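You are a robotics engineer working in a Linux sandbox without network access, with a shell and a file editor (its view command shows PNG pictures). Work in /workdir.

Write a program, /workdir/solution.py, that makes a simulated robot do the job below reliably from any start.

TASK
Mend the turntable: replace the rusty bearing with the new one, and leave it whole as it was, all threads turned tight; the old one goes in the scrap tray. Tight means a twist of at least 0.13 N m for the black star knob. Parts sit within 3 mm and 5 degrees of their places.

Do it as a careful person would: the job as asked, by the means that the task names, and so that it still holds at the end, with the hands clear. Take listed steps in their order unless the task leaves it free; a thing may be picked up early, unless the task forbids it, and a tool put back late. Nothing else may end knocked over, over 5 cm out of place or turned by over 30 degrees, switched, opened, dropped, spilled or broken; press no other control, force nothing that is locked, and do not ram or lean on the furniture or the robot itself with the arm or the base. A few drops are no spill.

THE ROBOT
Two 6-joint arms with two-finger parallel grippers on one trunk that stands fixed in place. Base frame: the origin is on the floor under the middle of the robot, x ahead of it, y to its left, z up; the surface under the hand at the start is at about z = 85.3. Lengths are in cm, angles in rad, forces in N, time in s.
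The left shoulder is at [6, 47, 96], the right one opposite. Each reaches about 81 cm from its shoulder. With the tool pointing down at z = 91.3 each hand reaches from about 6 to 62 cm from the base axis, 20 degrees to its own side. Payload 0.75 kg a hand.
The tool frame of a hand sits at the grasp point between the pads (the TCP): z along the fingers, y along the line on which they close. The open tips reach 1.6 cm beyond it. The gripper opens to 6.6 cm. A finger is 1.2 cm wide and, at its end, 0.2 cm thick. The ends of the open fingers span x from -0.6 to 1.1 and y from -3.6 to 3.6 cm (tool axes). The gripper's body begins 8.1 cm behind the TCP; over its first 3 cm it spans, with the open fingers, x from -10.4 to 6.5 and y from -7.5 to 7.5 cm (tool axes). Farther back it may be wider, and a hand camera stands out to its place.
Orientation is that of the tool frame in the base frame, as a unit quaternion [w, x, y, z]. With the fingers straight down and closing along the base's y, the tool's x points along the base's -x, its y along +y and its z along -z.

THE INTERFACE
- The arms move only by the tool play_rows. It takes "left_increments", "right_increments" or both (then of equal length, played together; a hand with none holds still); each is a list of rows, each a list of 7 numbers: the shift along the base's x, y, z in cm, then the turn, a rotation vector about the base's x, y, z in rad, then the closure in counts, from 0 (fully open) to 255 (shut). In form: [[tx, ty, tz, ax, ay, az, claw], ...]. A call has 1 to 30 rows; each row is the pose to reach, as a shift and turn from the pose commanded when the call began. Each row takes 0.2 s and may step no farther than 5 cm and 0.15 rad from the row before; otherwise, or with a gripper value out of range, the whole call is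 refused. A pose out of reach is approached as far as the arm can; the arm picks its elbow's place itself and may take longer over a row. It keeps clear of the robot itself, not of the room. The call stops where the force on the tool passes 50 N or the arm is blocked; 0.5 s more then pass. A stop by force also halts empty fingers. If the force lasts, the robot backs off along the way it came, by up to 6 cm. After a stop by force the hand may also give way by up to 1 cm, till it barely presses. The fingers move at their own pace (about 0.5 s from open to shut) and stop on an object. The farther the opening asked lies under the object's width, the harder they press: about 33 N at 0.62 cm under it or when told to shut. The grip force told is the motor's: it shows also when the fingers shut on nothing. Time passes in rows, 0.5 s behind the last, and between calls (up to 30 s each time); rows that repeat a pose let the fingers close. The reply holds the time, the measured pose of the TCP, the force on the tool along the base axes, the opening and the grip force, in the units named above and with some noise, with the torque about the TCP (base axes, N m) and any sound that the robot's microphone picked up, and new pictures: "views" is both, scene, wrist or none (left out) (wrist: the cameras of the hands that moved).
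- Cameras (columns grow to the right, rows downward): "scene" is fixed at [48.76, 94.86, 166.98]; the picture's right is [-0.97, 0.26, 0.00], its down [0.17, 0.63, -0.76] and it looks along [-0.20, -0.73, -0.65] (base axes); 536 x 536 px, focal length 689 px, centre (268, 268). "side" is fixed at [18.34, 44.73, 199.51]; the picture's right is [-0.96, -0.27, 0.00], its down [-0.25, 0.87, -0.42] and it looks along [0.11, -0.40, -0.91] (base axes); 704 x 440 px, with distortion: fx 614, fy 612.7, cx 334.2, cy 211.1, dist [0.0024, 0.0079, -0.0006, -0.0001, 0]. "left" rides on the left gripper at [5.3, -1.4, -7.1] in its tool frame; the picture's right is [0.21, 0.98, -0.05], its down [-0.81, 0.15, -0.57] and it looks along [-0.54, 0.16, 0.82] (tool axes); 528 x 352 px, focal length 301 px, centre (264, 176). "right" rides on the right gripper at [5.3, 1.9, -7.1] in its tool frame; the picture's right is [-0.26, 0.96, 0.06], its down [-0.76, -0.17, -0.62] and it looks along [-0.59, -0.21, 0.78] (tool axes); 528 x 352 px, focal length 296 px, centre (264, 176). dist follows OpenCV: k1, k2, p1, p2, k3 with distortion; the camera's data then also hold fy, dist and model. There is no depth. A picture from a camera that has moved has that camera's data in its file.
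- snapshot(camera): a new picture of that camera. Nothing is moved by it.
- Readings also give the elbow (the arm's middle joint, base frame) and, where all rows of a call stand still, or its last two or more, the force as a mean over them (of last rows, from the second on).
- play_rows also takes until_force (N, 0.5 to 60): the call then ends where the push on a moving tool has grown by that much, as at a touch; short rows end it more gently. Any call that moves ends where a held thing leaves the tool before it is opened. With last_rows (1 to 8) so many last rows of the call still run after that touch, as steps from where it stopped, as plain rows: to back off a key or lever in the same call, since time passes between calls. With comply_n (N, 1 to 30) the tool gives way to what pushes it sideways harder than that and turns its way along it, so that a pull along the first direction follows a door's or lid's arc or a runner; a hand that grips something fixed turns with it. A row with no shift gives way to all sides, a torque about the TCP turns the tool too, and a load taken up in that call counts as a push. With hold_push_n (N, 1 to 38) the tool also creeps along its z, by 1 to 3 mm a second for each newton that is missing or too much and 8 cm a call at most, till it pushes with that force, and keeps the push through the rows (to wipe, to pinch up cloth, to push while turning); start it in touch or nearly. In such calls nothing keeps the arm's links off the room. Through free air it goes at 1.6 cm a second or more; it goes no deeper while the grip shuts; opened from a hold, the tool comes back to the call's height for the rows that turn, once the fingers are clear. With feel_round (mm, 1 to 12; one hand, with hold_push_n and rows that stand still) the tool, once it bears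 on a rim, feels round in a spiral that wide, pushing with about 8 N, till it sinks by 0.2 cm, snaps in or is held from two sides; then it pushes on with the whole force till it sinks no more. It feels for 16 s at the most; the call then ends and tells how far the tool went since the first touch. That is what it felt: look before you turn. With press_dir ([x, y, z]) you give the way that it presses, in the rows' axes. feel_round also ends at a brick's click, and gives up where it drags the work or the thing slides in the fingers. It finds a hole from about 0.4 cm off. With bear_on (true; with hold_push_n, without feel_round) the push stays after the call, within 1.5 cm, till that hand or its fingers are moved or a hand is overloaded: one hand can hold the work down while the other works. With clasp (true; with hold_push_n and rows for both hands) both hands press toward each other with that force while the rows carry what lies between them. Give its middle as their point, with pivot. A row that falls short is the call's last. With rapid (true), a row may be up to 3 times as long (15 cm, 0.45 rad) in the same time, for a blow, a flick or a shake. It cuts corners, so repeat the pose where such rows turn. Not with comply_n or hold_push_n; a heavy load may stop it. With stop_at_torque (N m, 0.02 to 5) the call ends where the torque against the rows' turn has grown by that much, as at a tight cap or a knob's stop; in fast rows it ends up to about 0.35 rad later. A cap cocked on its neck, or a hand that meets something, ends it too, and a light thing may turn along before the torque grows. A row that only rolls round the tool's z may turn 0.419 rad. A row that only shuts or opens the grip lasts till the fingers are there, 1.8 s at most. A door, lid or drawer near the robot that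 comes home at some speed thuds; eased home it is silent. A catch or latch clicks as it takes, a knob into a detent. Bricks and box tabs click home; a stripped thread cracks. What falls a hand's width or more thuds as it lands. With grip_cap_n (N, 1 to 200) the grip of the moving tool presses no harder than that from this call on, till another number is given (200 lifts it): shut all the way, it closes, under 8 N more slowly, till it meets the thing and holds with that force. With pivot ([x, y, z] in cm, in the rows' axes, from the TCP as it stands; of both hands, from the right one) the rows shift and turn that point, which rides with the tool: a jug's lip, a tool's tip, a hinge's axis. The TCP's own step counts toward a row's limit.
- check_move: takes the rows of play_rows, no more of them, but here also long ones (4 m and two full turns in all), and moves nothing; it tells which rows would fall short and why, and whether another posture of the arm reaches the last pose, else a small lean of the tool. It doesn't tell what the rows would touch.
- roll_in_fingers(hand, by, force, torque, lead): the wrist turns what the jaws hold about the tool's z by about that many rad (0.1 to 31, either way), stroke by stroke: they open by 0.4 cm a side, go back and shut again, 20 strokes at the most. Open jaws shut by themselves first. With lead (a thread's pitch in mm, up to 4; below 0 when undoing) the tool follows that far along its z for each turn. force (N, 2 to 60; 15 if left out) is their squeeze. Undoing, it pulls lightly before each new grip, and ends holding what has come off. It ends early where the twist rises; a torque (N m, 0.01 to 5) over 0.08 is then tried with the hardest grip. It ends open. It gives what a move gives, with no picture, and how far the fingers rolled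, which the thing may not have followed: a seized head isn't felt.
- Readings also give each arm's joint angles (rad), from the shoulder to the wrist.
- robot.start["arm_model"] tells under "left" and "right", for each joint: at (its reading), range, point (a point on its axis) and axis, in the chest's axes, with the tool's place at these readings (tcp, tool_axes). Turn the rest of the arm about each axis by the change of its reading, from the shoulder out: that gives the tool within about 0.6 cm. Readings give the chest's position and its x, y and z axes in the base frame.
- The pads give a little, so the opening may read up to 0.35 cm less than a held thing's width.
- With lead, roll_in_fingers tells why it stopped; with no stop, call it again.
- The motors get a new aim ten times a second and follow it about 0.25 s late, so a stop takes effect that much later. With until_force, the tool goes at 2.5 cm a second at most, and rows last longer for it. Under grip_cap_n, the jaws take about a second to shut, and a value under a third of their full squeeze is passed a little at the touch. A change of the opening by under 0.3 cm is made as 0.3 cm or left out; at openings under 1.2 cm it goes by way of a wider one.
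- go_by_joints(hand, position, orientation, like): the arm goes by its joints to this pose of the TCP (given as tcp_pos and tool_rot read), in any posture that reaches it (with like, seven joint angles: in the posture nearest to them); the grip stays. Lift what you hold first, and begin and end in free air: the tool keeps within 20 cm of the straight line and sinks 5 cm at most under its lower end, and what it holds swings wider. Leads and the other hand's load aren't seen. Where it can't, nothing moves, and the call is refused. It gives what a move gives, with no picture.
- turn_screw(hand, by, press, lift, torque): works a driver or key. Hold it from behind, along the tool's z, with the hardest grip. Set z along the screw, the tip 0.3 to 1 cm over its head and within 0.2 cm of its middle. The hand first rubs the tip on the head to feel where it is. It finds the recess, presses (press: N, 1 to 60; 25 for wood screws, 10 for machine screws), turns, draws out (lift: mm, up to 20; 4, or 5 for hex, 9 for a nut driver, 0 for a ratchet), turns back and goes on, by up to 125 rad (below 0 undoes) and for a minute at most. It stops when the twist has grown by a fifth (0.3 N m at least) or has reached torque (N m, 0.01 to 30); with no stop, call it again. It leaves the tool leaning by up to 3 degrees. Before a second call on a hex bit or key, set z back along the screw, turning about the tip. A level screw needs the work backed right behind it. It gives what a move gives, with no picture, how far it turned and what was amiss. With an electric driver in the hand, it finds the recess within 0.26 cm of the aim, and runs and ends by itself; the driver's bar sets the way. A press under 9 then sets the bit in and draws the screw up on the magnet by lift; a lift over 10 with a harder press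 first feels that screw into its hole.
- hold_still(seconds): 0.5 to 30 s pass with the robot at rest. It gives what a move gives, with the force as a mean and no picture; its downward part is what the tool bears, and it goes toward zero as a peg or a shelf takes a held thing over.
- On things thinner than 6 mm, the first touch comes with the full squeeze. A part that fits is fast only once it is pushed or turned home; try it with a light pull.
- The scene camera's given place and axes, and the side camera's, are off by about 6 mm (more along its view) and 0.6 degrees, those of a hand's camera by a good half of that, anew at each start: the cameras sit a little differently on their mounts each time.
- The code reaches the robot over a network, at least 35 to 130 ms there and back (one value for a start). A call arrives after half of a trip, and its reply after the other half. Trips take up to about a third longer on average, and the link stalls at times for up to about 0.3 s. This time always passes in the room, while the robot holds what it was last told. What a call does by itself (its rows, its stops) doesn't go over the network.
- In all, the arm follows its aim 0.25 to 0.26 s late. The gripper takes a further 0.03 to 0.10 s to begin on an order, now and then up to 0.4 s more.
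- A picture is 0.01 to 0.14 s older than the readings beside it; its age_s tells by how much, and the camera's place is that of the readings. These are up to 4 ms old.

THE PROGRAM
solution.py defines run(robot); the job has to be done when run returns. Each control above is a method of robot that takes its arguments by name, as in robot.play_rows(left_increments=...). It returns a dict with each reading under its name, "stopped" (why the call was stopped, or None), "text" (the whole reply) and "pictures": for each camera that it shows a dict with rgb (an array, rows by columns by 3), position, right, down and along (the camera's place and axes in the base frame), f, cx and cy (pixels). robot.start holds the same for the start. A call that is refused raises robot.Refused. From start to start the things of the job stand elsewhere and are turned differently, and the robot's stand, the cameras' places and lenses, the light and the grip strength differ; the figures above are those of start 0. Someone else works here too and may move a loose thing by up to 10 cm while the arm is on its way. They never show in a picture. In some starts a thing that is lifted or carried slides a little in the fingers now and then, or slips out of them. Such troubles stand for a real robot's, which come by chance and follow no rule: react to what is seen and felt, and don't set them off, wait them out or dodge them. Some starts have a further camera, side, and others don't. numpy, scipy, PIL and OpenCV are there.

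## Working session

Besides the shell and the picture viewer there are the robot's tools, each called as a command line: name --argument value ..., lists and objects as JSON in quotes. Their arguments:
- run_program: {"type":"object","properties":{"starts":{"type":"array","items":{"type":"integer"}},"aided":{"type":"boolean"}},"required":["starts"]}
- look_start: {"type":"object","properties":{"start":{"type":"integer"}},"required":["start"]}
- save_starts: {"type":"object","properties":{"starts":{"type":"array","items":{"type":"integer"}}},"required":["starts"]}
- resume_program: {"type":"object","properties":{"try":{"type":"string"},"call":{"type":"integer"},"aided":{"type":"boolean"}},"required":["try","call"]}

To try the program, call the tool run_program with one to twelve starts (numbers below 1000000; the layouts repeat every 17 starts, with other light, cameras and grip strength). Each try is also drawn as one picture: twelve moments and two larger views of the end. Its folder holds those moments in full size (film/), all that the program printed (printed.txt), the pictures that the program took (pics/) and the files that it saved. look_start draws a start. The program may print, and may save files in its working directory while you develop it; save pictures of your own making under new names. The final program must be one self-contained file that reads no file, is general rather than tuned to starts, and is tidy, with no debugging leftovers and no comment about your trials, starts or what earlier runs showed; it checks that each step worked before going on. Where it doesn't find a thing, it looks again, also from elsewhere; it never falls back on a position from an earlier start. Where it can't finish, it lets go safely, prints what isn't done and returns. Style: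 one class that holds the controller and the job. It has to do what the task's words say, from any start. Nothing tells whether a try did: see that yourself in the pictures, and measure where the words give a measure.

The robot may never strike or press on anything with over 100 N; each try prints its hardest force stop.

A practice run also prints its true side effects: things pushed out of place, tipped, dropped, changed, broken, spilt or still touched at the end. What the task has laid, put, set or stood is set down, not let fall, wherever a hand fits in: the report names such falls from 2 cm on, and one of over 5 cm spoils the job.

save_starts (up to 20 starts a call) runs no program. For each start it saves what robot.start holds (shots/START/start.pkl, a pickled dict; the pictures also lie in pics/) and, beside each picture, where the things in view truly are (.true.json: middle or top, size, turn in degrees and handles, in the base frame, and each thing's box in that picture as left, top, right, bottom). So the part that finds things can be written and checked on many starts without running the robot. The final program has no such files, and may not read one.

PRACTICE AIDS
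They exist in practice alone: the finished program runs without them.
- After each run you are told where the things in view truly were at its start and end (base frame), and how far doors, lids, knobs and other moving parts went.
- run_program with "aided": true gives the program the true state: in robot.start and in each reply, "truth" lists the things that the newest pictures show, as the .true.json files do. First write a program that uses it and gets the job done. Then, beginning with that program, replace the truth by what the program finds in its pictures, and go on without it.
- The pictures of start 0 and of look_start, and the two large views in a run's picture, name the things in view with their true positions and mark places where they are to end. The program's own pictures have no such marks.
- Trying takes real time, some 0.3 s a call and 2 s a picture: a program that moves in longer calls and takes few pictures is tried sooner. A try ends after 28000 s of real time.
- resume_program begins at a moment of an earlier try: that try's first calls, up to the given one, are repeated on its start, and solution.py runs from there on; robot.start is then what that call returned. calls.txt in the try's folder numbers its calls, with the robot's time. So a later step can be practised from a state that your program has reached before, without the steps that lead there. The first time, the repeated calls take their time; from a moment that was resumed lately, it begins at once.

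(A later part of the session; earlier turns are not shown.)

resume_program --try "024_start39" --call 441 --aided true

```text
start 39: the program ran to its end; ended at 736 s after 0 calls; force stops 0; side effects: none; picture: runs/025_start39/film.png
truly, at the start (base frame, cm): turntable base middle [46.6, 7.1, 90.7], turned -89.0 degrees; new bearing middle [43.2, 22.7, 84.8], turned 153.0 degrees; aluminium turntable disc middle [46.6, 7.1, 91.3], turned -89.0 degrees; centring cone middle [46.6, 7.1, 93.7], turned -89.0 degrees; brass collar middle [46.6, 7.1, 95.5], turned -89.0 degrees; black star knob middle [46.6, 7.1, 97.6], turned -89.0 degrees; scrap top [40.7, -14.2, 84.4], turned -98.0 degrees; scrap tray middle [40.7, -14.2, 85.4], turned -98.0 degrees
truly, at the end (base frame, cm): turntable base middle [46.7, 7.1, 90.7], turned -104.0 degrees; new bearing middle [46.7, 7.1, 87.8], turned 149.0 degrees; aluminium turntable disc middle [46.7, 7.1, 91.3], turned -87.0 degrees; centring cone middle [46.7, 7.1, 93.7], turned -87.0 degrees; brass collar middle [46.7, 7.1, 95.5], turned -87.0 degrees; black star knob middle [54.9, 17.7, 85.5], turned -34.0 degrees; rusty bearing middle [41.2, -13.9, 85.2], turned -163.0 degrees; scrap top [40.7, -14.2, 84.4], turned -98.0 degrees; scrap tray middle [40.7, -14.2, 85.4], turned -98.0 degrees; pen cap middle [73.2, 17.3, 88.4], turned 89.0 degrees; second bench drawer middle [47.2, -17.5, 70.1], slid to 0.0 (shut 0.0, open 36.0); fineliner pen middle [78.5, 17.7, 88.2], turned 89.0 degrees; first bench drawer middle [46.3, 31.9, 70.1], slid to 0.0 (shut 0.0, open 36.0); part-used welding rod middle [78.7, 28.3, 84.2], turned -166.0 degrees; pine drawing board middle [85.0, 3.0, 85.7],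 turned -89.0 degrees; aluminium clipboard middle [85.5, 3.0, 88.1], turned -89.0 degrees
truly, parts that move: second bench drawer slides from 0 (shut) to 360 (open) mm: 0 at the start, 0 to 0 on the way, 0 at the end; first bench drawer slides from 0 (shut) to 360 (open) mm: 0 at the start, 0 to 0 on the way, 0 at the end; blue leg of the angle gauge turns from 0 (shut) to 180 (open) degrees: 0 at the start, 0 to 0 on the way, 0 at the end
Traceback (most recent call last):
  File "solution.py", line 1777, in run
    try: job(s)
         ~~~^^^
  File "solution.py", line 1773, in job
    def job(s): s.run()
                ~~~~~^^
  File "solution.py", line 1680, in run
    self.fit(make_view(hand, self.robot.start["pictures"][hand]), [hand])
                             ~~~~~~~~~~~~~~~~~~~~~~~~~~~~^^^^^^
KeyError: 'left'
```

```bash
cd /workdir; cut -c1-160 runs/025*/dbg.txt | head -50
```

```text
PRINT Traceback (most recent call last):
  File "solution.py", line 1777, in run
    try: job(s)
         ~~~^^^
  File "solution.py", line 1773, in job
    def job(s): s.run()
                ~~~~~^^
  File "solution.py", line 1680, in run
    self.fit(make_view(hand, self.robot.start["pictures"][hand]), [hand])
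                             ~~~~~~~~~~~~~~~~~~~~~~~~~~~~^^^^^^
KeyError: 'left'
```

```bash
cd /workdir && cat tail.py && cat build.py && wc -l src/*
```

```text
CK={735.6:'024_start39/ck_441',776.0:'024_start41/ck_456',819.8:'024_start43/ck_491'}
def _st(s): s.save('picked');raise SystemError('stop')
Dbg.start_knob=_st
import glob,sys
s=''.join(open(f).read() for f in sorted(glob.glob('/workdir/src/*.py')))
for f in sys.argv[1:]: s+='\n\n'+open(f).read()
open('/workdir/solution.py','w').write(s);compile(s,'solution.py','exec');print(len(s.splitlines()),'lines')
   60 src/a_head.py
   56 src/b_shapes.py
  362 src/c_geom.py
  264 src/e_class.py
  178 src/g_move.py
  145 src/h_search.py
  129 src/i_watch.py
  240 src/k_hold.py
  113 src/m_knob.py
  149 src/p_job.py
    3 src/z_run.py
 1699 total
```

```bash
cd /workdir && cat src/a_head* src/b_shapes* src/c_geom* src/e_class*
```

```text
"""Mend the turntable: swap its rusty bearing for the new one and put it together again.

The left hand takes the parts off the spindle and puts them back while the right hand's
camera watches from the side. One Kalman filter holds the places of all parts together with
the errors of the arms and cameras; it is fed with the edges that the pictures show.
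Lengths are in cm, angles in rad.
"""
from contextlib import contextmanager, nullcontext, suppress
from types import SimpleNamespace as Record

import cv2
import numpy as np
from numpy.linalg import inv, norm
from scipy.spatial import ConvexHull
from scipy.spatial.distance import cdist
from scipy.spatial.transform import Rotation

HANDS = ("left", "right")
OTHER = {"left": "right", "right": "left"}
JOINTS = [0, 1, 3, 4, 5, 6]            # the readings that belong to moving joints
UP = np.array([0.0, 0.0, 1.0])
BENCH_HEIGHT = 85.3                    # rough; measured in the pictures
OPEN_WIDTH = 6.6
TIP = np.array([0.32, 0.0, 1.55])      # between the fingers' ends, in the tool frame
WRIST = np.array([0.0, 0.0, -20.0])
REACH = 57.5                           # of the wrist from the shoulder, for good control
FARTHEST = 66.0                        # from the shoulder, for a part on the bench
LEAST_BEND = [-4, -4, 0.25, -4, 0.04, -4]      # keeps the elbow and the wrist from straightening
LEANS = (-0.5, 0.7)                    # between which a hand can work on the bench
OVERREACH = 0.7                        # of the finger ends beyond the middle of a fallen part
HIGH_WAY, LOW_WAY = 17.5, 6.5          # the finger ends' height over the turntable, and elsewhere

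# A finger in the tool frame, y counted from its pad: its outline as the hand camera sees it,
# and its cross sections (z, half width, inner y, outer y).
FINGER_EDGES = [((1.42, 1.56, -1.53), (0.80, 0.215, 1.55), 20),
                ((0.72, -0.014, 1.55), (-0.08, -0.014, 1.55), 12),
                ((-0.16, -0.014, 1.55), (-1.635, 0.395, -2.53), 20)]
FINGER_SECTIONS = [(1.55, 0.48, 0.0, 0.22), (-3.5, 2.3, 0.5, 2.6), (-8.1, 2.9, 0.9, 3.6)]

# A joint rests off its aim by sag and friction, in rad per cm of the load's lever.
SAG = np.array([0, 0.34, 0.26, 0, 0.2, 0]) * 1e-3
FRICTION = np.array([0, 0.22, 0.19, 0, 0, 0]) * 1e-3
IDLE_FRICTION = np.array([2.2, 0, 0, 3.0, 2.0, 3.0]) * 1e-3
STIFFNESS = np.array([43, 205, 400, 10, 55, 10]) * 100.0       # N cm per rad
MOST_CORRECTION = 1.6                  # a hand farther off its aim is touching something

MOST_PULL, MOST_PUSH = 10.0, 25.0      # N along the spindle; a harder pull would lift the base
HOLD_DOWN = 13.0                       # N with which the right hand keeps the base in place
WRING = 0.35                           # the turn to either side that frees a tight part
STROKE = np.pi / 3                     # the turn to either side that works the knob
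MOST_STROKES, MOST_TRIES = 36, 7
KNOB_OPENING = 5.6
TIGHT = 0.45                           # N m as read: 0.13 and a margin for the joints' friction

# How far a part may have shifted and turned unseen, by what bears it: as a rule, and at times.
IN_HAND = np.outer([1, 3], [0.1, 0.03, 0.1, 0.01, 0.04, 0.01])
SHIFTS = {"bench": np.outer([1, 3, 8], [0.13, 0.13, 0.004, 0, 0, 0.03]),
          "base": np.outer([1, 4], [0.01, 0.01, 0.07, 0, 0, 0.05]),
          "left": IN_HAND, "right": IN_HAND}

# The parts are bodies of revolution with one common scale, which is measured; z counts from
# a part's foot. solids: (z0, z1, r0, r1); sides: the solids whose flanks show as edges;
# rims: (r, z, kind); seat: the foot's height on the turntable; grip: where the fingers end;
# lean: how far the gripper has to lean to keep its body off the spindle's end; waist: the z
# between which it is gripped; falls: the tilts at which it may lie after a fall.
EDGE, TOP, FOOT, HOLE, LINE = range(5)         # TOP and FOOT rims count only as part of the outline
BEARING = dict(
    solids=[(0, 1.55, 2.6, 2.6)], sides=[], seat=3.0, width=5.2, weight=1.4, lean=0.55,
    waist=(0, 1.55), falls=[1.57],
    rims=[(2.58, 0.03, FOOT), (2.585, 1.57, EDGE), (0.61, 1.55, HOLE),
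          (2.59, 0.53, EDGE), (2.59, 1.13, EDGE)])
SHAPES = {
    "base": Record(
        solids=[(0, 0.97, 7.5, 7.5), (0.97, 1.54, 7.4, 2.98), (1.54, 2.97, 2.98, 2.98),
                (3.0, 12.15, 0.595, 0.595), (12.15, 13.4, 0.37, 0.37)],
        sides=[0, 2, 3], colour="blue", width=15, waist=(0, 0.97), falls=[],
        rims=[(7.5, -0.04, FOOT), (7.49, 0.97, TOP), (2.98, 1.54, EDGE), (0.37, 13.4, TOP)]),
    "rusty bearing": Record(**BEARING, grip=0.4, colour="warm"),
    "new bearing": Record(**BEARING, grip=0.7, colour="grey"),
    "copper ring": Record(
        solids=[(0.05, 1.34, 2.18, 2.18)], sides=[0], colour="warm",
        seat=4.6, grip=0.45, width=4.4, weight=2.0, lean=0.5, waist=(0, 1.4), falls=[1.57],
        rims=[(2.175, 0.06, FOOT), (2.16, 1.37, TOP), (0.61, 1.34, HOLE)]),
    "disc": Record(
        solids=[(0, 0.76, 6.495, 6.495), (0.76, 2.52, 1.99, 1.99)], sides=[0, 1], colour="grey",
        seat=6.0, grip=1.35, width=4.0, weight=3.6, lean=0.42, waist=(0.8, 2.6), falls=[],
        rims=[(6.49, 0, EDGE), (6.45, 0.76, TOP), (1.97, 2.6, EDGE), (0.61, 2.52, HOLE),
              (3.5, 0.78, LINE), (4.5, 0.78, LINE), (5.5, 0.78, LINE)]),
    "cone": Record(
        solids=[(0.03, 0.97, 2.28, 2.28), (0.97, 2.11, 2.28, 1.44)], sides=[0, 1], colour="grey",
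        seat=8.6, grip=0.38, width=4.6, weight=2.1, lean=0.42, waist=(0, 1.0), falls=[2.25, 3.13],
        rims=[(2.275, 0.02, FOOT), (2.29, 0.97, EDGE), (1.4, 2.17, TOP), (0.61, 2.11, HOLE)]),
    "collar": Record(
        solids=[(0.05, 1.34, 1.28, 1.28)], sides=[0], colour="warm",
        seat=10.8, grip=0.45, width=2.6, weight=0.5, lean=0.42, waist=(0, 1.4), falls=[1.57],
        rims=[(1.28, 0.06, FOOT), (1.265, 1.37, TOP), (0.61, 1.34, HOLE)]),
    "knob": Record(
        solids=[(0, 1.33, 0.97, 0.97), (1.33, 2.59, 1.4, 1.4)], sides=[0], colour="dark",
        seat=12.35, grip=1.35, width=3.52, weight=0.2, lean=0.2, waist=(1.33, 2.59),
        falls=[1.03, 1.57, 3.13], rims=[(0.97, 0, FOOT)]),
}
STAR = Record(z=(1.33, 2.59), radius=1.67, wave=0.275, lobes=6)    # the knob's head
STACK = ["rusty bearing", "copper ring", "disc", "cone", "collar", "knob"]
SPINDLE_END = 13.4
THREAD_START = 13.1                    # where the knob's foot rests before it is turned
PITCH = 0.125
TRAY = Record(half=np.array([6.2, 4.8]), height=2.7, floor=0.35)

CELL = 0.25                            # the side of a cell in the bench's maps
GRID = np.stack(np.mgrid[15:75:CELL, -50:75:CELL, :1], -1)[:, :, 0]


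class Trouble(Exception):
    """A step has not worked out."""


# ---------------------------------------------------------------- geometry

def turn(vector):
    """The rotation matrix of a rotation vector."""
    return cv2.Rodrigues(np.array(vector, float))[0]


def turn_vector(matrix):
    return Rotation.from_matrix(matrix).as_rotvec()


def pose(place=(0, 0, 0), rotation=np.eye(3)):
    result = np.eye(4)
    result[:3, :3], result[:3, 3] = rotation, place
    return result


def carry(frame, points):
    """Points given in a frame, in the coordinates of its parent."""
    return np.asarray(points, float) @ frame[:3, :3].T + frame[:3, 3]


def shifted(frame, shift):
    return pose(frame[:3, 3] + shift, frame[:3, :3])


def swung(frame, point, vector):
    """The frame turned about a point by a rotation vector."""
    return pose(point, turn(vector)) @ pose(-point) @ frame


def difference(target, origin):
    """The shift and the rotation vector that lead from one pose to another."""
    return np.r_[target[:3, 3] - origin[:3, 3], turn_vector(target[:3, :3] @ origin[:3, :3].T)]


def unit(vectors):
    return vectors / (norm(vectors, axis=-1, keepdims=True) + 1e-12)


def heading(vector):
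    return np.arctan2(vector[1], vector[0])


def level(angle):
    """Level unit vectors with the given headings."""
    return np.stack([np.cos(angle), np.sin(angle), np.zeros_like(angle)], -1)


def wrapped(angle, period=2 * np.pi):
    return (angle + period / 2) % period - period / 2


def tilt(frame):
    return np.arccos(np.clip(frame[2, 2], -1, 1))


def lean_of(tool):
    return np.pi - tilt(tool)


def tool_pose(tip, bearing, lean):
    """The tool with its finger ends at tip, pointing down and leaning toward a bearing."""
    rotation = turn(UP * bearing) @ turn([0, np.pi - lean, 0])
    return pose(tip - rotation @ TIP, rotation)


def between(origin, target, share):
    """A tool pose on the way along which the finger ends go straight."""
    tip = (1 - share) * carry(origin, TIP) + share * carry(target, TIP)
    rotation = turn(share * difference(target, origin)[3:]) @ origin[:3, :3]
    return pose(tip - rotation @ TIP, rotation)


def forward(arm, angles):
    """The tool's pose at these joint angles, and each joint's twist (as columns)."""
    link, axes, points = np.eye(4), [], []
    for axis, point, angle in zip(arm.axes, arm.points, angles - arm.home):
        axes.append(link[:3, :3] @ axis)
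        points.append(carry(link, point))
        rotation = turn(axis * angle)
        link = link @ pose(point - rotation @ point, rotation)
    return link @ arm.tool, np.hstack([np.cross(points, axes), axes]).T


def jacobian(tool, twists):
    return np.vstack([twists[:3] + np.cross(twists[3:].T, tool[:3, 3]).T, twists[3:]])


def inverse(arm, target, angles):
    """The joint angles near the given ones that bring the tool to the target."""
    weights = np.array([1, 1, 1, 20, 20, 20.0])
    for _ in range(40):
        tool, twists = forward(arm, angles)
        miss = difference(target, tool) * weights
        if norm(miss) < 1e-3:
            break
        slope = jacobian(tool, twists) * weights[:, None]
        step = np.linalg.solve(slope.T @ slope + 0.05 * np.eye(6), slope.T @ miss)
        angles = angles + step * min(1, 0.3 / np.abs(step).max())
    return angles


def joint_lag(arm, angles):
    """How far each joint's aim has to lead it: against gravity, and against friction."""
    lever = jacobian(*forward(arm, angles))[2]
    return (SAG + arm.load / STIFFNESS) * lever, FRICTION * np.abs(lever) + IDLE_FRICTION


def idle_aim(arm):
    """The joints' aim when the robot just keeps an arm where it is, as after a stop."""
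    return arm.angles + SAG * jacobian(*forward(arm, arm.angles))[2]


def within_row_limits(arm, aims):
    """The joint aims, with more put in wherever one row can't make the step."""
    result = []
    for before, after in zip([arm.aim] + aims, aims):
        way = difference(forward(arm, after)[0], forward(arm, before)[0])
        count = int(max(norm(way[:3]) / 4.0, norm(way[3:]) / 0.135)) + 1
        result += list(np.linspace(before, after, count + 1)[1:])
    return result


def box_corners(xs, ys, zs):
    return np.array([[x, y, z] for x in xs for y in ys for z in zs], float)


def hand_hulls(width):
    """Convex pieces of a hand in its tool frame; the two fingers come first."""
    finger = np.vstack([box_corners((TIP[0] - half, TIP[0] + half), (inner, outer), [z])
                        for z, half, inner, outer in FINGER_SECTIONS]) + [0, width / 2, 0]
    return [finger, finger * [1, -1, 1], box_corners((-4, 4.5), (-7.5, 7.5), (-8, -13)),
            box_corners((-11, 6.5), (-3, 3), (-8, -14)), box_corners((-4, 4), (-4, 4), (-12, -24))]


def star_radius(angle):
    return STAR.radius + STAR.wave * np.cos(STAR.lobes * angle)


def waist_height(name, angle):
    """How high the middle of a part's waist is when the part touches the ground at a tilt."""
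    shape = SHAPES[name]
    corners = [(z, shape.width / 2) for z in shape.waist]
    corners += [(0, shape.solids[0][2]), shape.solids[-1][1::2]]
    return max(r * np.sin(angle) + (np.mean(shape.waist) - z) * np.cos(angle) for z, r in corners)


def shape_edges(name, eye):
    """Points, tangents and is-a-line flags on a part's edges as seen from eye (its frame)."""
    shape, points, tangents, lines = SHAPES[name], [], [], []

    def add(point, tangent, keep, line=False):
        points.append(point[keep])
        tangents.append(tangent[keep])
        lines.append(np.full(keep.sum(), line))

    def add_rim(rim, kind):
        tangent = unit(np.roll(rim, -1, 0) - np.roll(rim, 1, 0))
        flank_seen = (np.cross(tangent, UP) * (eye - rim)).sum(1) > 0
        face_seen = (eye[2] > rim[0, 2]) == (kind == TOP)
        add(rim, tangent, (flank_seen != face_seen) | (kind not in (TOP, FOOT)), kind == LINE)
        return flank_seen

    for radius, z, kind in shape.rims:
        angles = np.linspace(0, 2 * np.pi, int(24 + 12 * radius), endpoint=False)
        if kind not in (LINE, HOLE) or eye[2] - z > 0.25 * norm(eye[:2]):
            add_rim(radius * level(angles) + z * UP, kind)
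    if name == "knob":
        angles = np.linspace(0, 2 * np.pi, 96, endpoint=False)
        star = star_radius(angles)[:, None] * level(angles)
        add_rim(star + STAR.z[0] * UP, FOOT)
        seen = add_rim(star + STAR.z[1] * UP, TOP)
        grazed = (seen != np.roll(seen, 1)) & (star_radius(angles) > STAR.radius)
        for z in np.linspace(*STAR.z, 8)[1:-1]:
            add((star + np.roll(star, 1, 0)) / 2 + z * UP, np.tile(UP, (len(star), 1)), grazed)
    for z0, z1, r0, r1 in (shape.solids[index] for index in shape.sides):
        slope = (r1 - r0) / (z1 - z0)
        grazing = (r0 + slope * (eye[2] - z0)) / (norm(eye[:2]) + 1e-9)
        rise = np.linspace(0.2, z1 - z0 - 0.2, int(3 + 3 * (z1 - z0)))[:, None]
        for side in (-1, 1) if abs(grazing) < 1 else ():
            outward = level(heading(eye) + side * np.arccos(grazing))
            along = np.tile(slope * outward + UP, (len(rise), 1))
            add(r0 * outward + z0 * UP + rise * along, along, np.ones(len(rise), bool))
    return np.vstack(points), np.vstack(tangents), np.concatenate(lines)


def behind_shape(name, points, eye, skin=0.03):
    """Which points a part, shrunk by skin, hides from eye (all in the part's frame)."""
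    rays = eye - points
    rise = np.where(np.abs(rays[:, 2]) < 1e-6, 1e-6, rays[:, 2])
    hidden = np.zeros(len(points), bool)

    def stretch(z0, z1):
        ends = (np.array([[z0 + skin / 3], [z1 - skin / 3]]) - points[:, 2]) / rise
        return np.maximum(ends.min(0), 0), np.minimum(ends.max(0), 1)

    flat_ray, flat_point = rays[:, :2], points[:, :2]
    for z0, z1, r0, r1 in SHAPES[name].solids:
        near, far = stretch(z0, z1)
        slope = (r1 - r0) / (z1 - z0)
        radius, growth = r0 - skin + slope * (points[:, 2] - z0), slope * rise
        a = (flat_ray ** 2).sum(1) - growth ** 2
        b = (flat_ray * flat_point).sum(1) - radius * growth
        c = (flat_point ** 2).sum(1) - radius ** 2
        middle = np.clip(-b / np.where(np.abs(a) < 1e-9, 1e-9, a), near, far)
        least = np.min([(a * t + 2 * b) * t + c for t in (near, middle, far)], 0)
        hidden |= (far > near) & (least < 0)
    if name == "knob":
        near, far = stretch(*STAR.z)
< truncated lines 327-446 >
... middle, strength)
    valid = (np.minimum(before, after) > middle) | ~outline.lines[:, None]
    valid &= in_picture(view, rays[:, 3:-3])
    low, peak, high = strength[:, :-2], strength[:, 1:-1], strength[:, 2:]
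    offsets = steps[4:-4] + 0.25 * (high - low) / np.maximum(2 * peak - low - high, 1e-6)
    peak = peak * ((peak >= low) & (peak > high) & valid[:, 1:-1])
    best = np.argsort(-peak, 1)[:, :3]
    peak, offsets = np.take_along_axis(peak, best, 1), np.take_along_axis(offsets, best, 1)
    peak = peak * ((peak > 2) & (peak > 0.35 * peak[:, :1]))
    return np.where(peak > 0, offsets, 99), peak


def align_roughly(view, outline, spread, random):
    """The likely state, in units of its uncertainty, that lays the outline on the picture.

    spread holds each point's pixel motion per unit; the search is an annealed random one.
    """
    some = np.linspace(0, len(spread) - 1, min(len(spread), 200)).astype(int)
    motion = spread[some].reshape(2 * len(some), -1)
    _, sizes, modes = np.linalg.svd(motion / np.sqrt(len(some)), full_matrices=False)
    modes, sizes = modes[sizes > 0.7], sizes[sizes > 0.7]
    if not len(sizes) or sizes[0] < 1.5:
        return np.zeros(spread.shape[2])
    trials = random.normal(0, 1.5, (int(np.clip(600 * sizes[0], 2000, 15000)), len(sizes)))
    for blur, keep in ((3.0, 200), (3.0, 100), (1.5, 50), (1.5, 20), (1.0, 1)):
        pixels = outline.pixels[some] + (trials @ (modes @ motion.T)).reshape(len(trials), -1, 2)
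        score = edge_match(view, pixels, outline.normals[some], blur).mean(1)
        best = trials[np.argsort(0.002 * (trials ** 2).sum(1) - score)[:keep]]
        trials = np.repeat(best, 4000 // keep, 0)
        trials += random.normal(size=trials.shape) * np.minimum(0.7, 0.7 * blur / sizes)
    return best[0] @ modes


class TurntableRepair:
    """The controller for both arms, what it knows of the bench, and the job."""

    def __init__(self, robot):
        self.robot = robot
        self.random = np.random.default_rng(0)
        self.state, self.covariance = np.ones(1), np.full((1, 1), 0.06 ** 2)
        self.frames, self.arms = {}, {}
        self.known = list(STACK)        # the parts whose places are known
        self.tray = None
        self.free = np.zeros(GRID.shape[:2], bool)      # cells that were seen to be bare bench
        self.taken = self.free.copy()                   # cells that a touch has shown not to be
        self.add_frame("bench", None, pose(UP * BENCH_HEIGHT), [0, 0, 1.0, 0, 0, 0])
        for hand in HANDS:
            self.add_arm(hand, robot.start)
        self.read(robot.start)
        for arm in self.arms.values():
            arm.aim = idle_aim(arm)
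        for camera, picture in robot.start["pictures"].items():
            if camera in HANDS:
                mount = inv(self.where(camera)) @ camera_pose(picture)
                self.add_frame(camera + " camera", camera, mount, [0.32] * 3 + [0.005] * 3)
            else:
                self.add_frame(camera + " camera", None, camera_pose(picture),
                               [0.7] * 3 + [0.01] * 3)
        self.fixed_cameras = [name for name in robot.start["pictures"] if name not in HANDS]
        for name in SHAPES:
            self.add_frame(name, "bench", pose(), [0] * 6)
        for name in STACK:
            self.put_frame(name, "base", pose(SHAPES[name].seat * UP), [0.01, 0.01, 0, 0, 0, 0])
        self.doubt("knob", [0.02, 0.02, 0.2, 0, 0, 0.1])

    def add_arm(self, hand, start):
        model = start["arm_model"][hand]
        axes = Rotation.from_matrix(np.transpose(start["chest axes"])).as_matrix()
        chest = pose(start["chest position"], axes)
        tool_axes = Rotation.from_matrix(np.transpose(model["tool_axes"])).as_matrix()
        self.arms[hand] = Record(
            home=np.array(model["at"])[JOINTS], limits=np.array(model["range"])[JOINTS],
            points=carry(chest, model["point"])[JOINTS],
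            axes=unit(np.array(model["axis"])[JOINTS] @ axes.T),
            tool=chest @ pose(model["tcp"], tool_axes), claw=0, load=0.0, corrected=0,
            errors=self.add_unknowns([0.02, 0.012, 0.012, 0.045, 0.025, 0.035]))
        self.add_frame(hand + " root", None, pose(), [0.3, 0.3, 0.15, 0, 0, 0])
        self.add_frame(hand, hand + " root", pose(), [0] * 6)

    # ------------------------------------------------------------ the filter

    @property
    def scale(self):
        return self.state[0]

    def add_unknowns(self, deviations):
        slots = np.arange(len(deviations)) + len(self.state)
        self.state = np.pad(self.state, (0, len(slots)))
        self.covariance = np.pad(self.covariance, (0, len(slots)))
        self.covariance[slots, slots] = np.square(deviations)
        return slots

    def add_frame(self, name, parent, local, deviations):
        self.frames[name] = Record(parent=parent, local=local, slots=self.add_unknowns(deviations))

    def put_frame(self, name, parent, local, deviations):
        """Give a frame a new parent and pose, and forget what was measured of it."""
        frame = self.frames[name]
        frame.parent, frame.local = parent, local
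        self.state[frame.slots] = 0
        self.covariance[frame.slots] = self.covariance[:, frame.slots] = 0
        self.doubt(name, deviations)

    def hand_frame_to(self, name, parent, deviations):
        """Let a frame ride on another one from now on, from where it is."""
        local = inv(self.where(parent)) @ self.where(name)
        if parent == "base":
            local[:3, 3] /= self.scale
        self.put_frame(name, parent, local, deviations)

    def doubt(self, name, deviations):
        slots = self.frames[name].slots
        self.covariance[slots, slots] += np.square(deviations)

    def locate(self, name):
        """A frame's pose in the base frame, and its twist per unit of each unknown."""
        frame = self.frames[name]
        parent, twists = (self.locate(frame.parent) if frame.parent
                          else (pose(), np.zeros((6, len(self.state)))))
        if name in HANDS:
            arm = self.arms[name]
            tool, twists[:, arm.errors] = forward(arm, arm.angles + self.state[arm.errors])
            parent = parent @ tool
        axes, change = parent[:3, :3], self.state[frame.slots]
        offset = frame.local[:3, 3]
        if frame.parent == "base":
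            twists[:3, 0] += axes @ offset
            offset = offset * self.scale
        result = parent @ pose(offset + change[:3], turn(change[3:]) @ frame.local[:3, :3])
        twists[:3, frame.slots[:3]] = axes
        twists[:, frame.slots[3:]] = np.vstack([np.cross(result[:3, 3], axes.T).T, axes])
        return result, twists

    def where(self, name):
        return self.locate(name)[0]

    def place(self, name):
        return self.where(name)[:3, 3]

    def tip(self, hand):
        return carry(self.where(hand), TIP)

    def on_axis(self, z):
        """The point of the spindle's axis at a height of the drawing."""
        return carry(self.body("base"), z * UP)

    def height_of(self, name):
        """The height of a part's foot in the turntable's drawing."""
        return carry(inv(self.body("base")), self.place(name))[2]

    def off_axis(self, point):
        return norm((point - self.place("base"))[..., :2], axis=-1)

    def arm_gap(self, hand, points):
        """How far from the spindle, seen from above, an arm passes that reaches to the points."""
        shoulder = self.arms[hand].points[1]
        ways = (points - shoulder) * [1, 1, 0]
        shares = np.clip(ways @ (self.place("base") - shoulder) / (ways ** 2).sum(-1), 0, 1)
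        return self.off_axis(shoulder + ways * shares[..., None])

    def radius_of(self, name):
        return self.scale * max(solid[2] for solid in SHAPES[name].solids)

    def bearer(self, name):
        """What bears a part: the bench, the base or a hand."""
        return self.frames[name].parent

    def riding_on(self, parent):
        return [name for name in self.known if self.bearer(name) == parent]

    def on_spindle(self, name):
        return self.off_axis(self.place(name)) < 1.5 and self.height_of(name) < THREAD_START

    # ------------------------------------------------------------ seeing

    def robot_hulls(self, camera):
        """The convex pieces of the robot that may stand in a camera's way."""
        hulls = []
        for hand, arm in self.arms.items():
            tool, pieces = self.where(hand), hand_hulls(arm.width)
            hulls += [carry(tool, piece) for piece in (pieces[:2] if hand == camera else pieces)]
            if hand != camera:
                block = box_corners(*[(-3.5, 3.5)] * 3)
                hulls += [np.vstack([block + arm.elbow, block + end])
                          for end in (arm.points[1], carry(tool, WRIST))]
        return hulls

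    def body(self, name):
        """The map from a part's drawing to the base frame."""
        return self.where(name) @ np.diag([self.scale] * 3 + [1])

    def behind_parts(self, view, points, names, owners=""):
        """Which points the parts hide; a point may lie a little inside parts other than its own."""
        eye, hidden = view.pose[:3, 3], np.zeros(len(points), bool)
        for name in names:
            inward = inv(self.body(name))
            starts = points + 0.4 * unit(eye - points) * np.reshape(owners != name, (-1, 1))
            hidden |= behind_shape(name, carry(inward, starts), carry(inward, eye))
        return hidden

    def edges_of(self, view, name):
        """Edge points, tangents and line flags of a part or of a hand's fingers."""
        if name in HANDS:
            frame, points, tangents = self.where(name), [], []
            for mirror in ([1, 1, 1], [1, -1, 1]):
                for start, end, count in FINGER_EDGES:
                    line = np.linspace(start, end, count + 2) + [0, self.arms[name].width / 2, 0]
                    points.append((line * mirror)[1:-1])
                    tangents.append(np.diff(line * mirror, axis=0)[1:])
            points, tangents = np.vstack(points), np.vstack(tangents)
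            lines = np.zeros(len(points), bool)
        else:
            frame = self.body(name)
            points, tangents, lines = shape_edges(name, carry(inv(frame), view.pose[:3, 3]))
        return carry(frame, points), tangents @ frame[:3, :3].T, lines

    def outline(self, view, names, alone=False):
        """The edges of the named things that a view should show; alone: as if nothing hid them."""
        edges = [self.edges_of(view, name) for name in names]
        owners = np.repeat(np.arange(len(names)), [len(lines) for _, _, lines in edges])
        points, tangents, lines = (np.concatenate(column) for column in zip(*edges))
        pixels = project(view, points)
        seen = in_picture(view, pixels) | alone
        if names[0] not in HANDS:
            in_the_way = names if alone else {*names, *self.known}
            seen &= ~self.behind_parts(view, points, in_the_way, np.array(names)[owners])
            for hull in [] if alone else self.robot_hulls(view.camera):
                seen &= ~behind_hull(hull, points, view.pose[:3, 3], 0.15)
        along = unit(project(view, points + 0.01 * tangents) - pixels)
        return Record(points=points[seen], pixels=pixels[seen], lines=lines[seen],
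                      normals=along[seen, ::-1] * [-1, 1], owners=owners[seen])

    def pixel_motion(self, view, names, outline):
        """How each outline point moves in the picture per unit of each unknown."""
        points = outline.points
        slope = np.stack([project(view, points + step) - outline.pixels
                          for step in 1e-3 * np.eye(3)], -1) / 1e-3
        per_twist = np.concatenate([slope, np.cross(points[:, None], slope)], -1)
        camera_twists = self.locate(view.camera + " camera")[1]
        motion = np.zeros((len(points), 2, len(self.state)))
        for index, name in enumerate(names):
            own = outline.owners == index
            frame, twists = self.locate(name)
            motion[own] = per_twist[own] @ (twists - camera_twists)
            if name not in HANDS:
                growth = (points[own] - frame[:3, 3]) / self.scale
                motion[own, :, 0] += (slope[own] * growth[:, None]).sum(-1)
        return motion

    def fit(self, view, names, least=0.45):
        """Update the filter with the named things' edges if enough of them are found.

        Returns the share of edges found: 0 if too few were, None if the things are out of view.
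        """
        values, vectors = np.linalg.eigh(self.covariance)
        root = (vectors * np.sqrt(np.abs(values)))[:, values > 1e-12]
        prior, change, share = self.state, np.zeros(root.shape[1]), None
        for reach in (None, 5, 3, 2, 2):
            view.pose = self.where(view.camera + " camera")
            outline = self.outline(view, names)
            if len(outline.points) < 12:
                share = None
                break
            spread = self.pixel_motion(view, names, outline) @ root
            if reach is None:
                change = align_roughly(view, outline, spread, self.random)
            else:
                slope = (spread * outline.normals[..., None]).sum(1)
                offsets, strengths = find_edges(view, outline, reach)
                offsets = offsets + (slope @ change)[:, None]
                for softness in reach / np.array([1.5, 2, 2.5, 3]):
                    misses = offsets - (slope @ change)[:, None]
                    nearest = np.arange(len(misses)), np.abs(misses).argmin(1)
                    weights = 0.5 * np.minimum(strengths[nearest] / 12, 1)
                    weights /= (1 + (misses[nearest] / softness) ** 2) ** 2
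                    information = np.eye(len(change)) + slope.T @ (slope * weights[:, None])
                    change = np.linalg.solve(information, slope.T @ (weights * offsets[nearest]))
                distance = norm(outline.points - view.pose[:3, 3], axis=1)
                close = np.abs(misses[nearest]) < 0.7 + 0.02 * view.focal[0] / distance
                share = np.mean(close & (strengths[nearest] > 3))
            self.state = prior + root @ change
        if share is not None and share >= least:
            self.covariance = root @ np.linalg.solve(information, root.T)
        else:
            self.state, share = prior, share and 0
        view.pose = self.where(view.camera + " camera")
        return share

    def look(self, camera):
        """A new picture, with the camera where the filter has it."""
        view = make_view(camera, self.robot.snapshot(camera=camera)["pictures"][camera])
        if camera in HANDS:
            arm, mount = self.arms[camera], self.frames[camera + " camera"].local
            arm.angles = inverse(arm, view.pose @ inv(mount), arm.angles)
        view.pose = self.where(camera + " camera")
        return view
```

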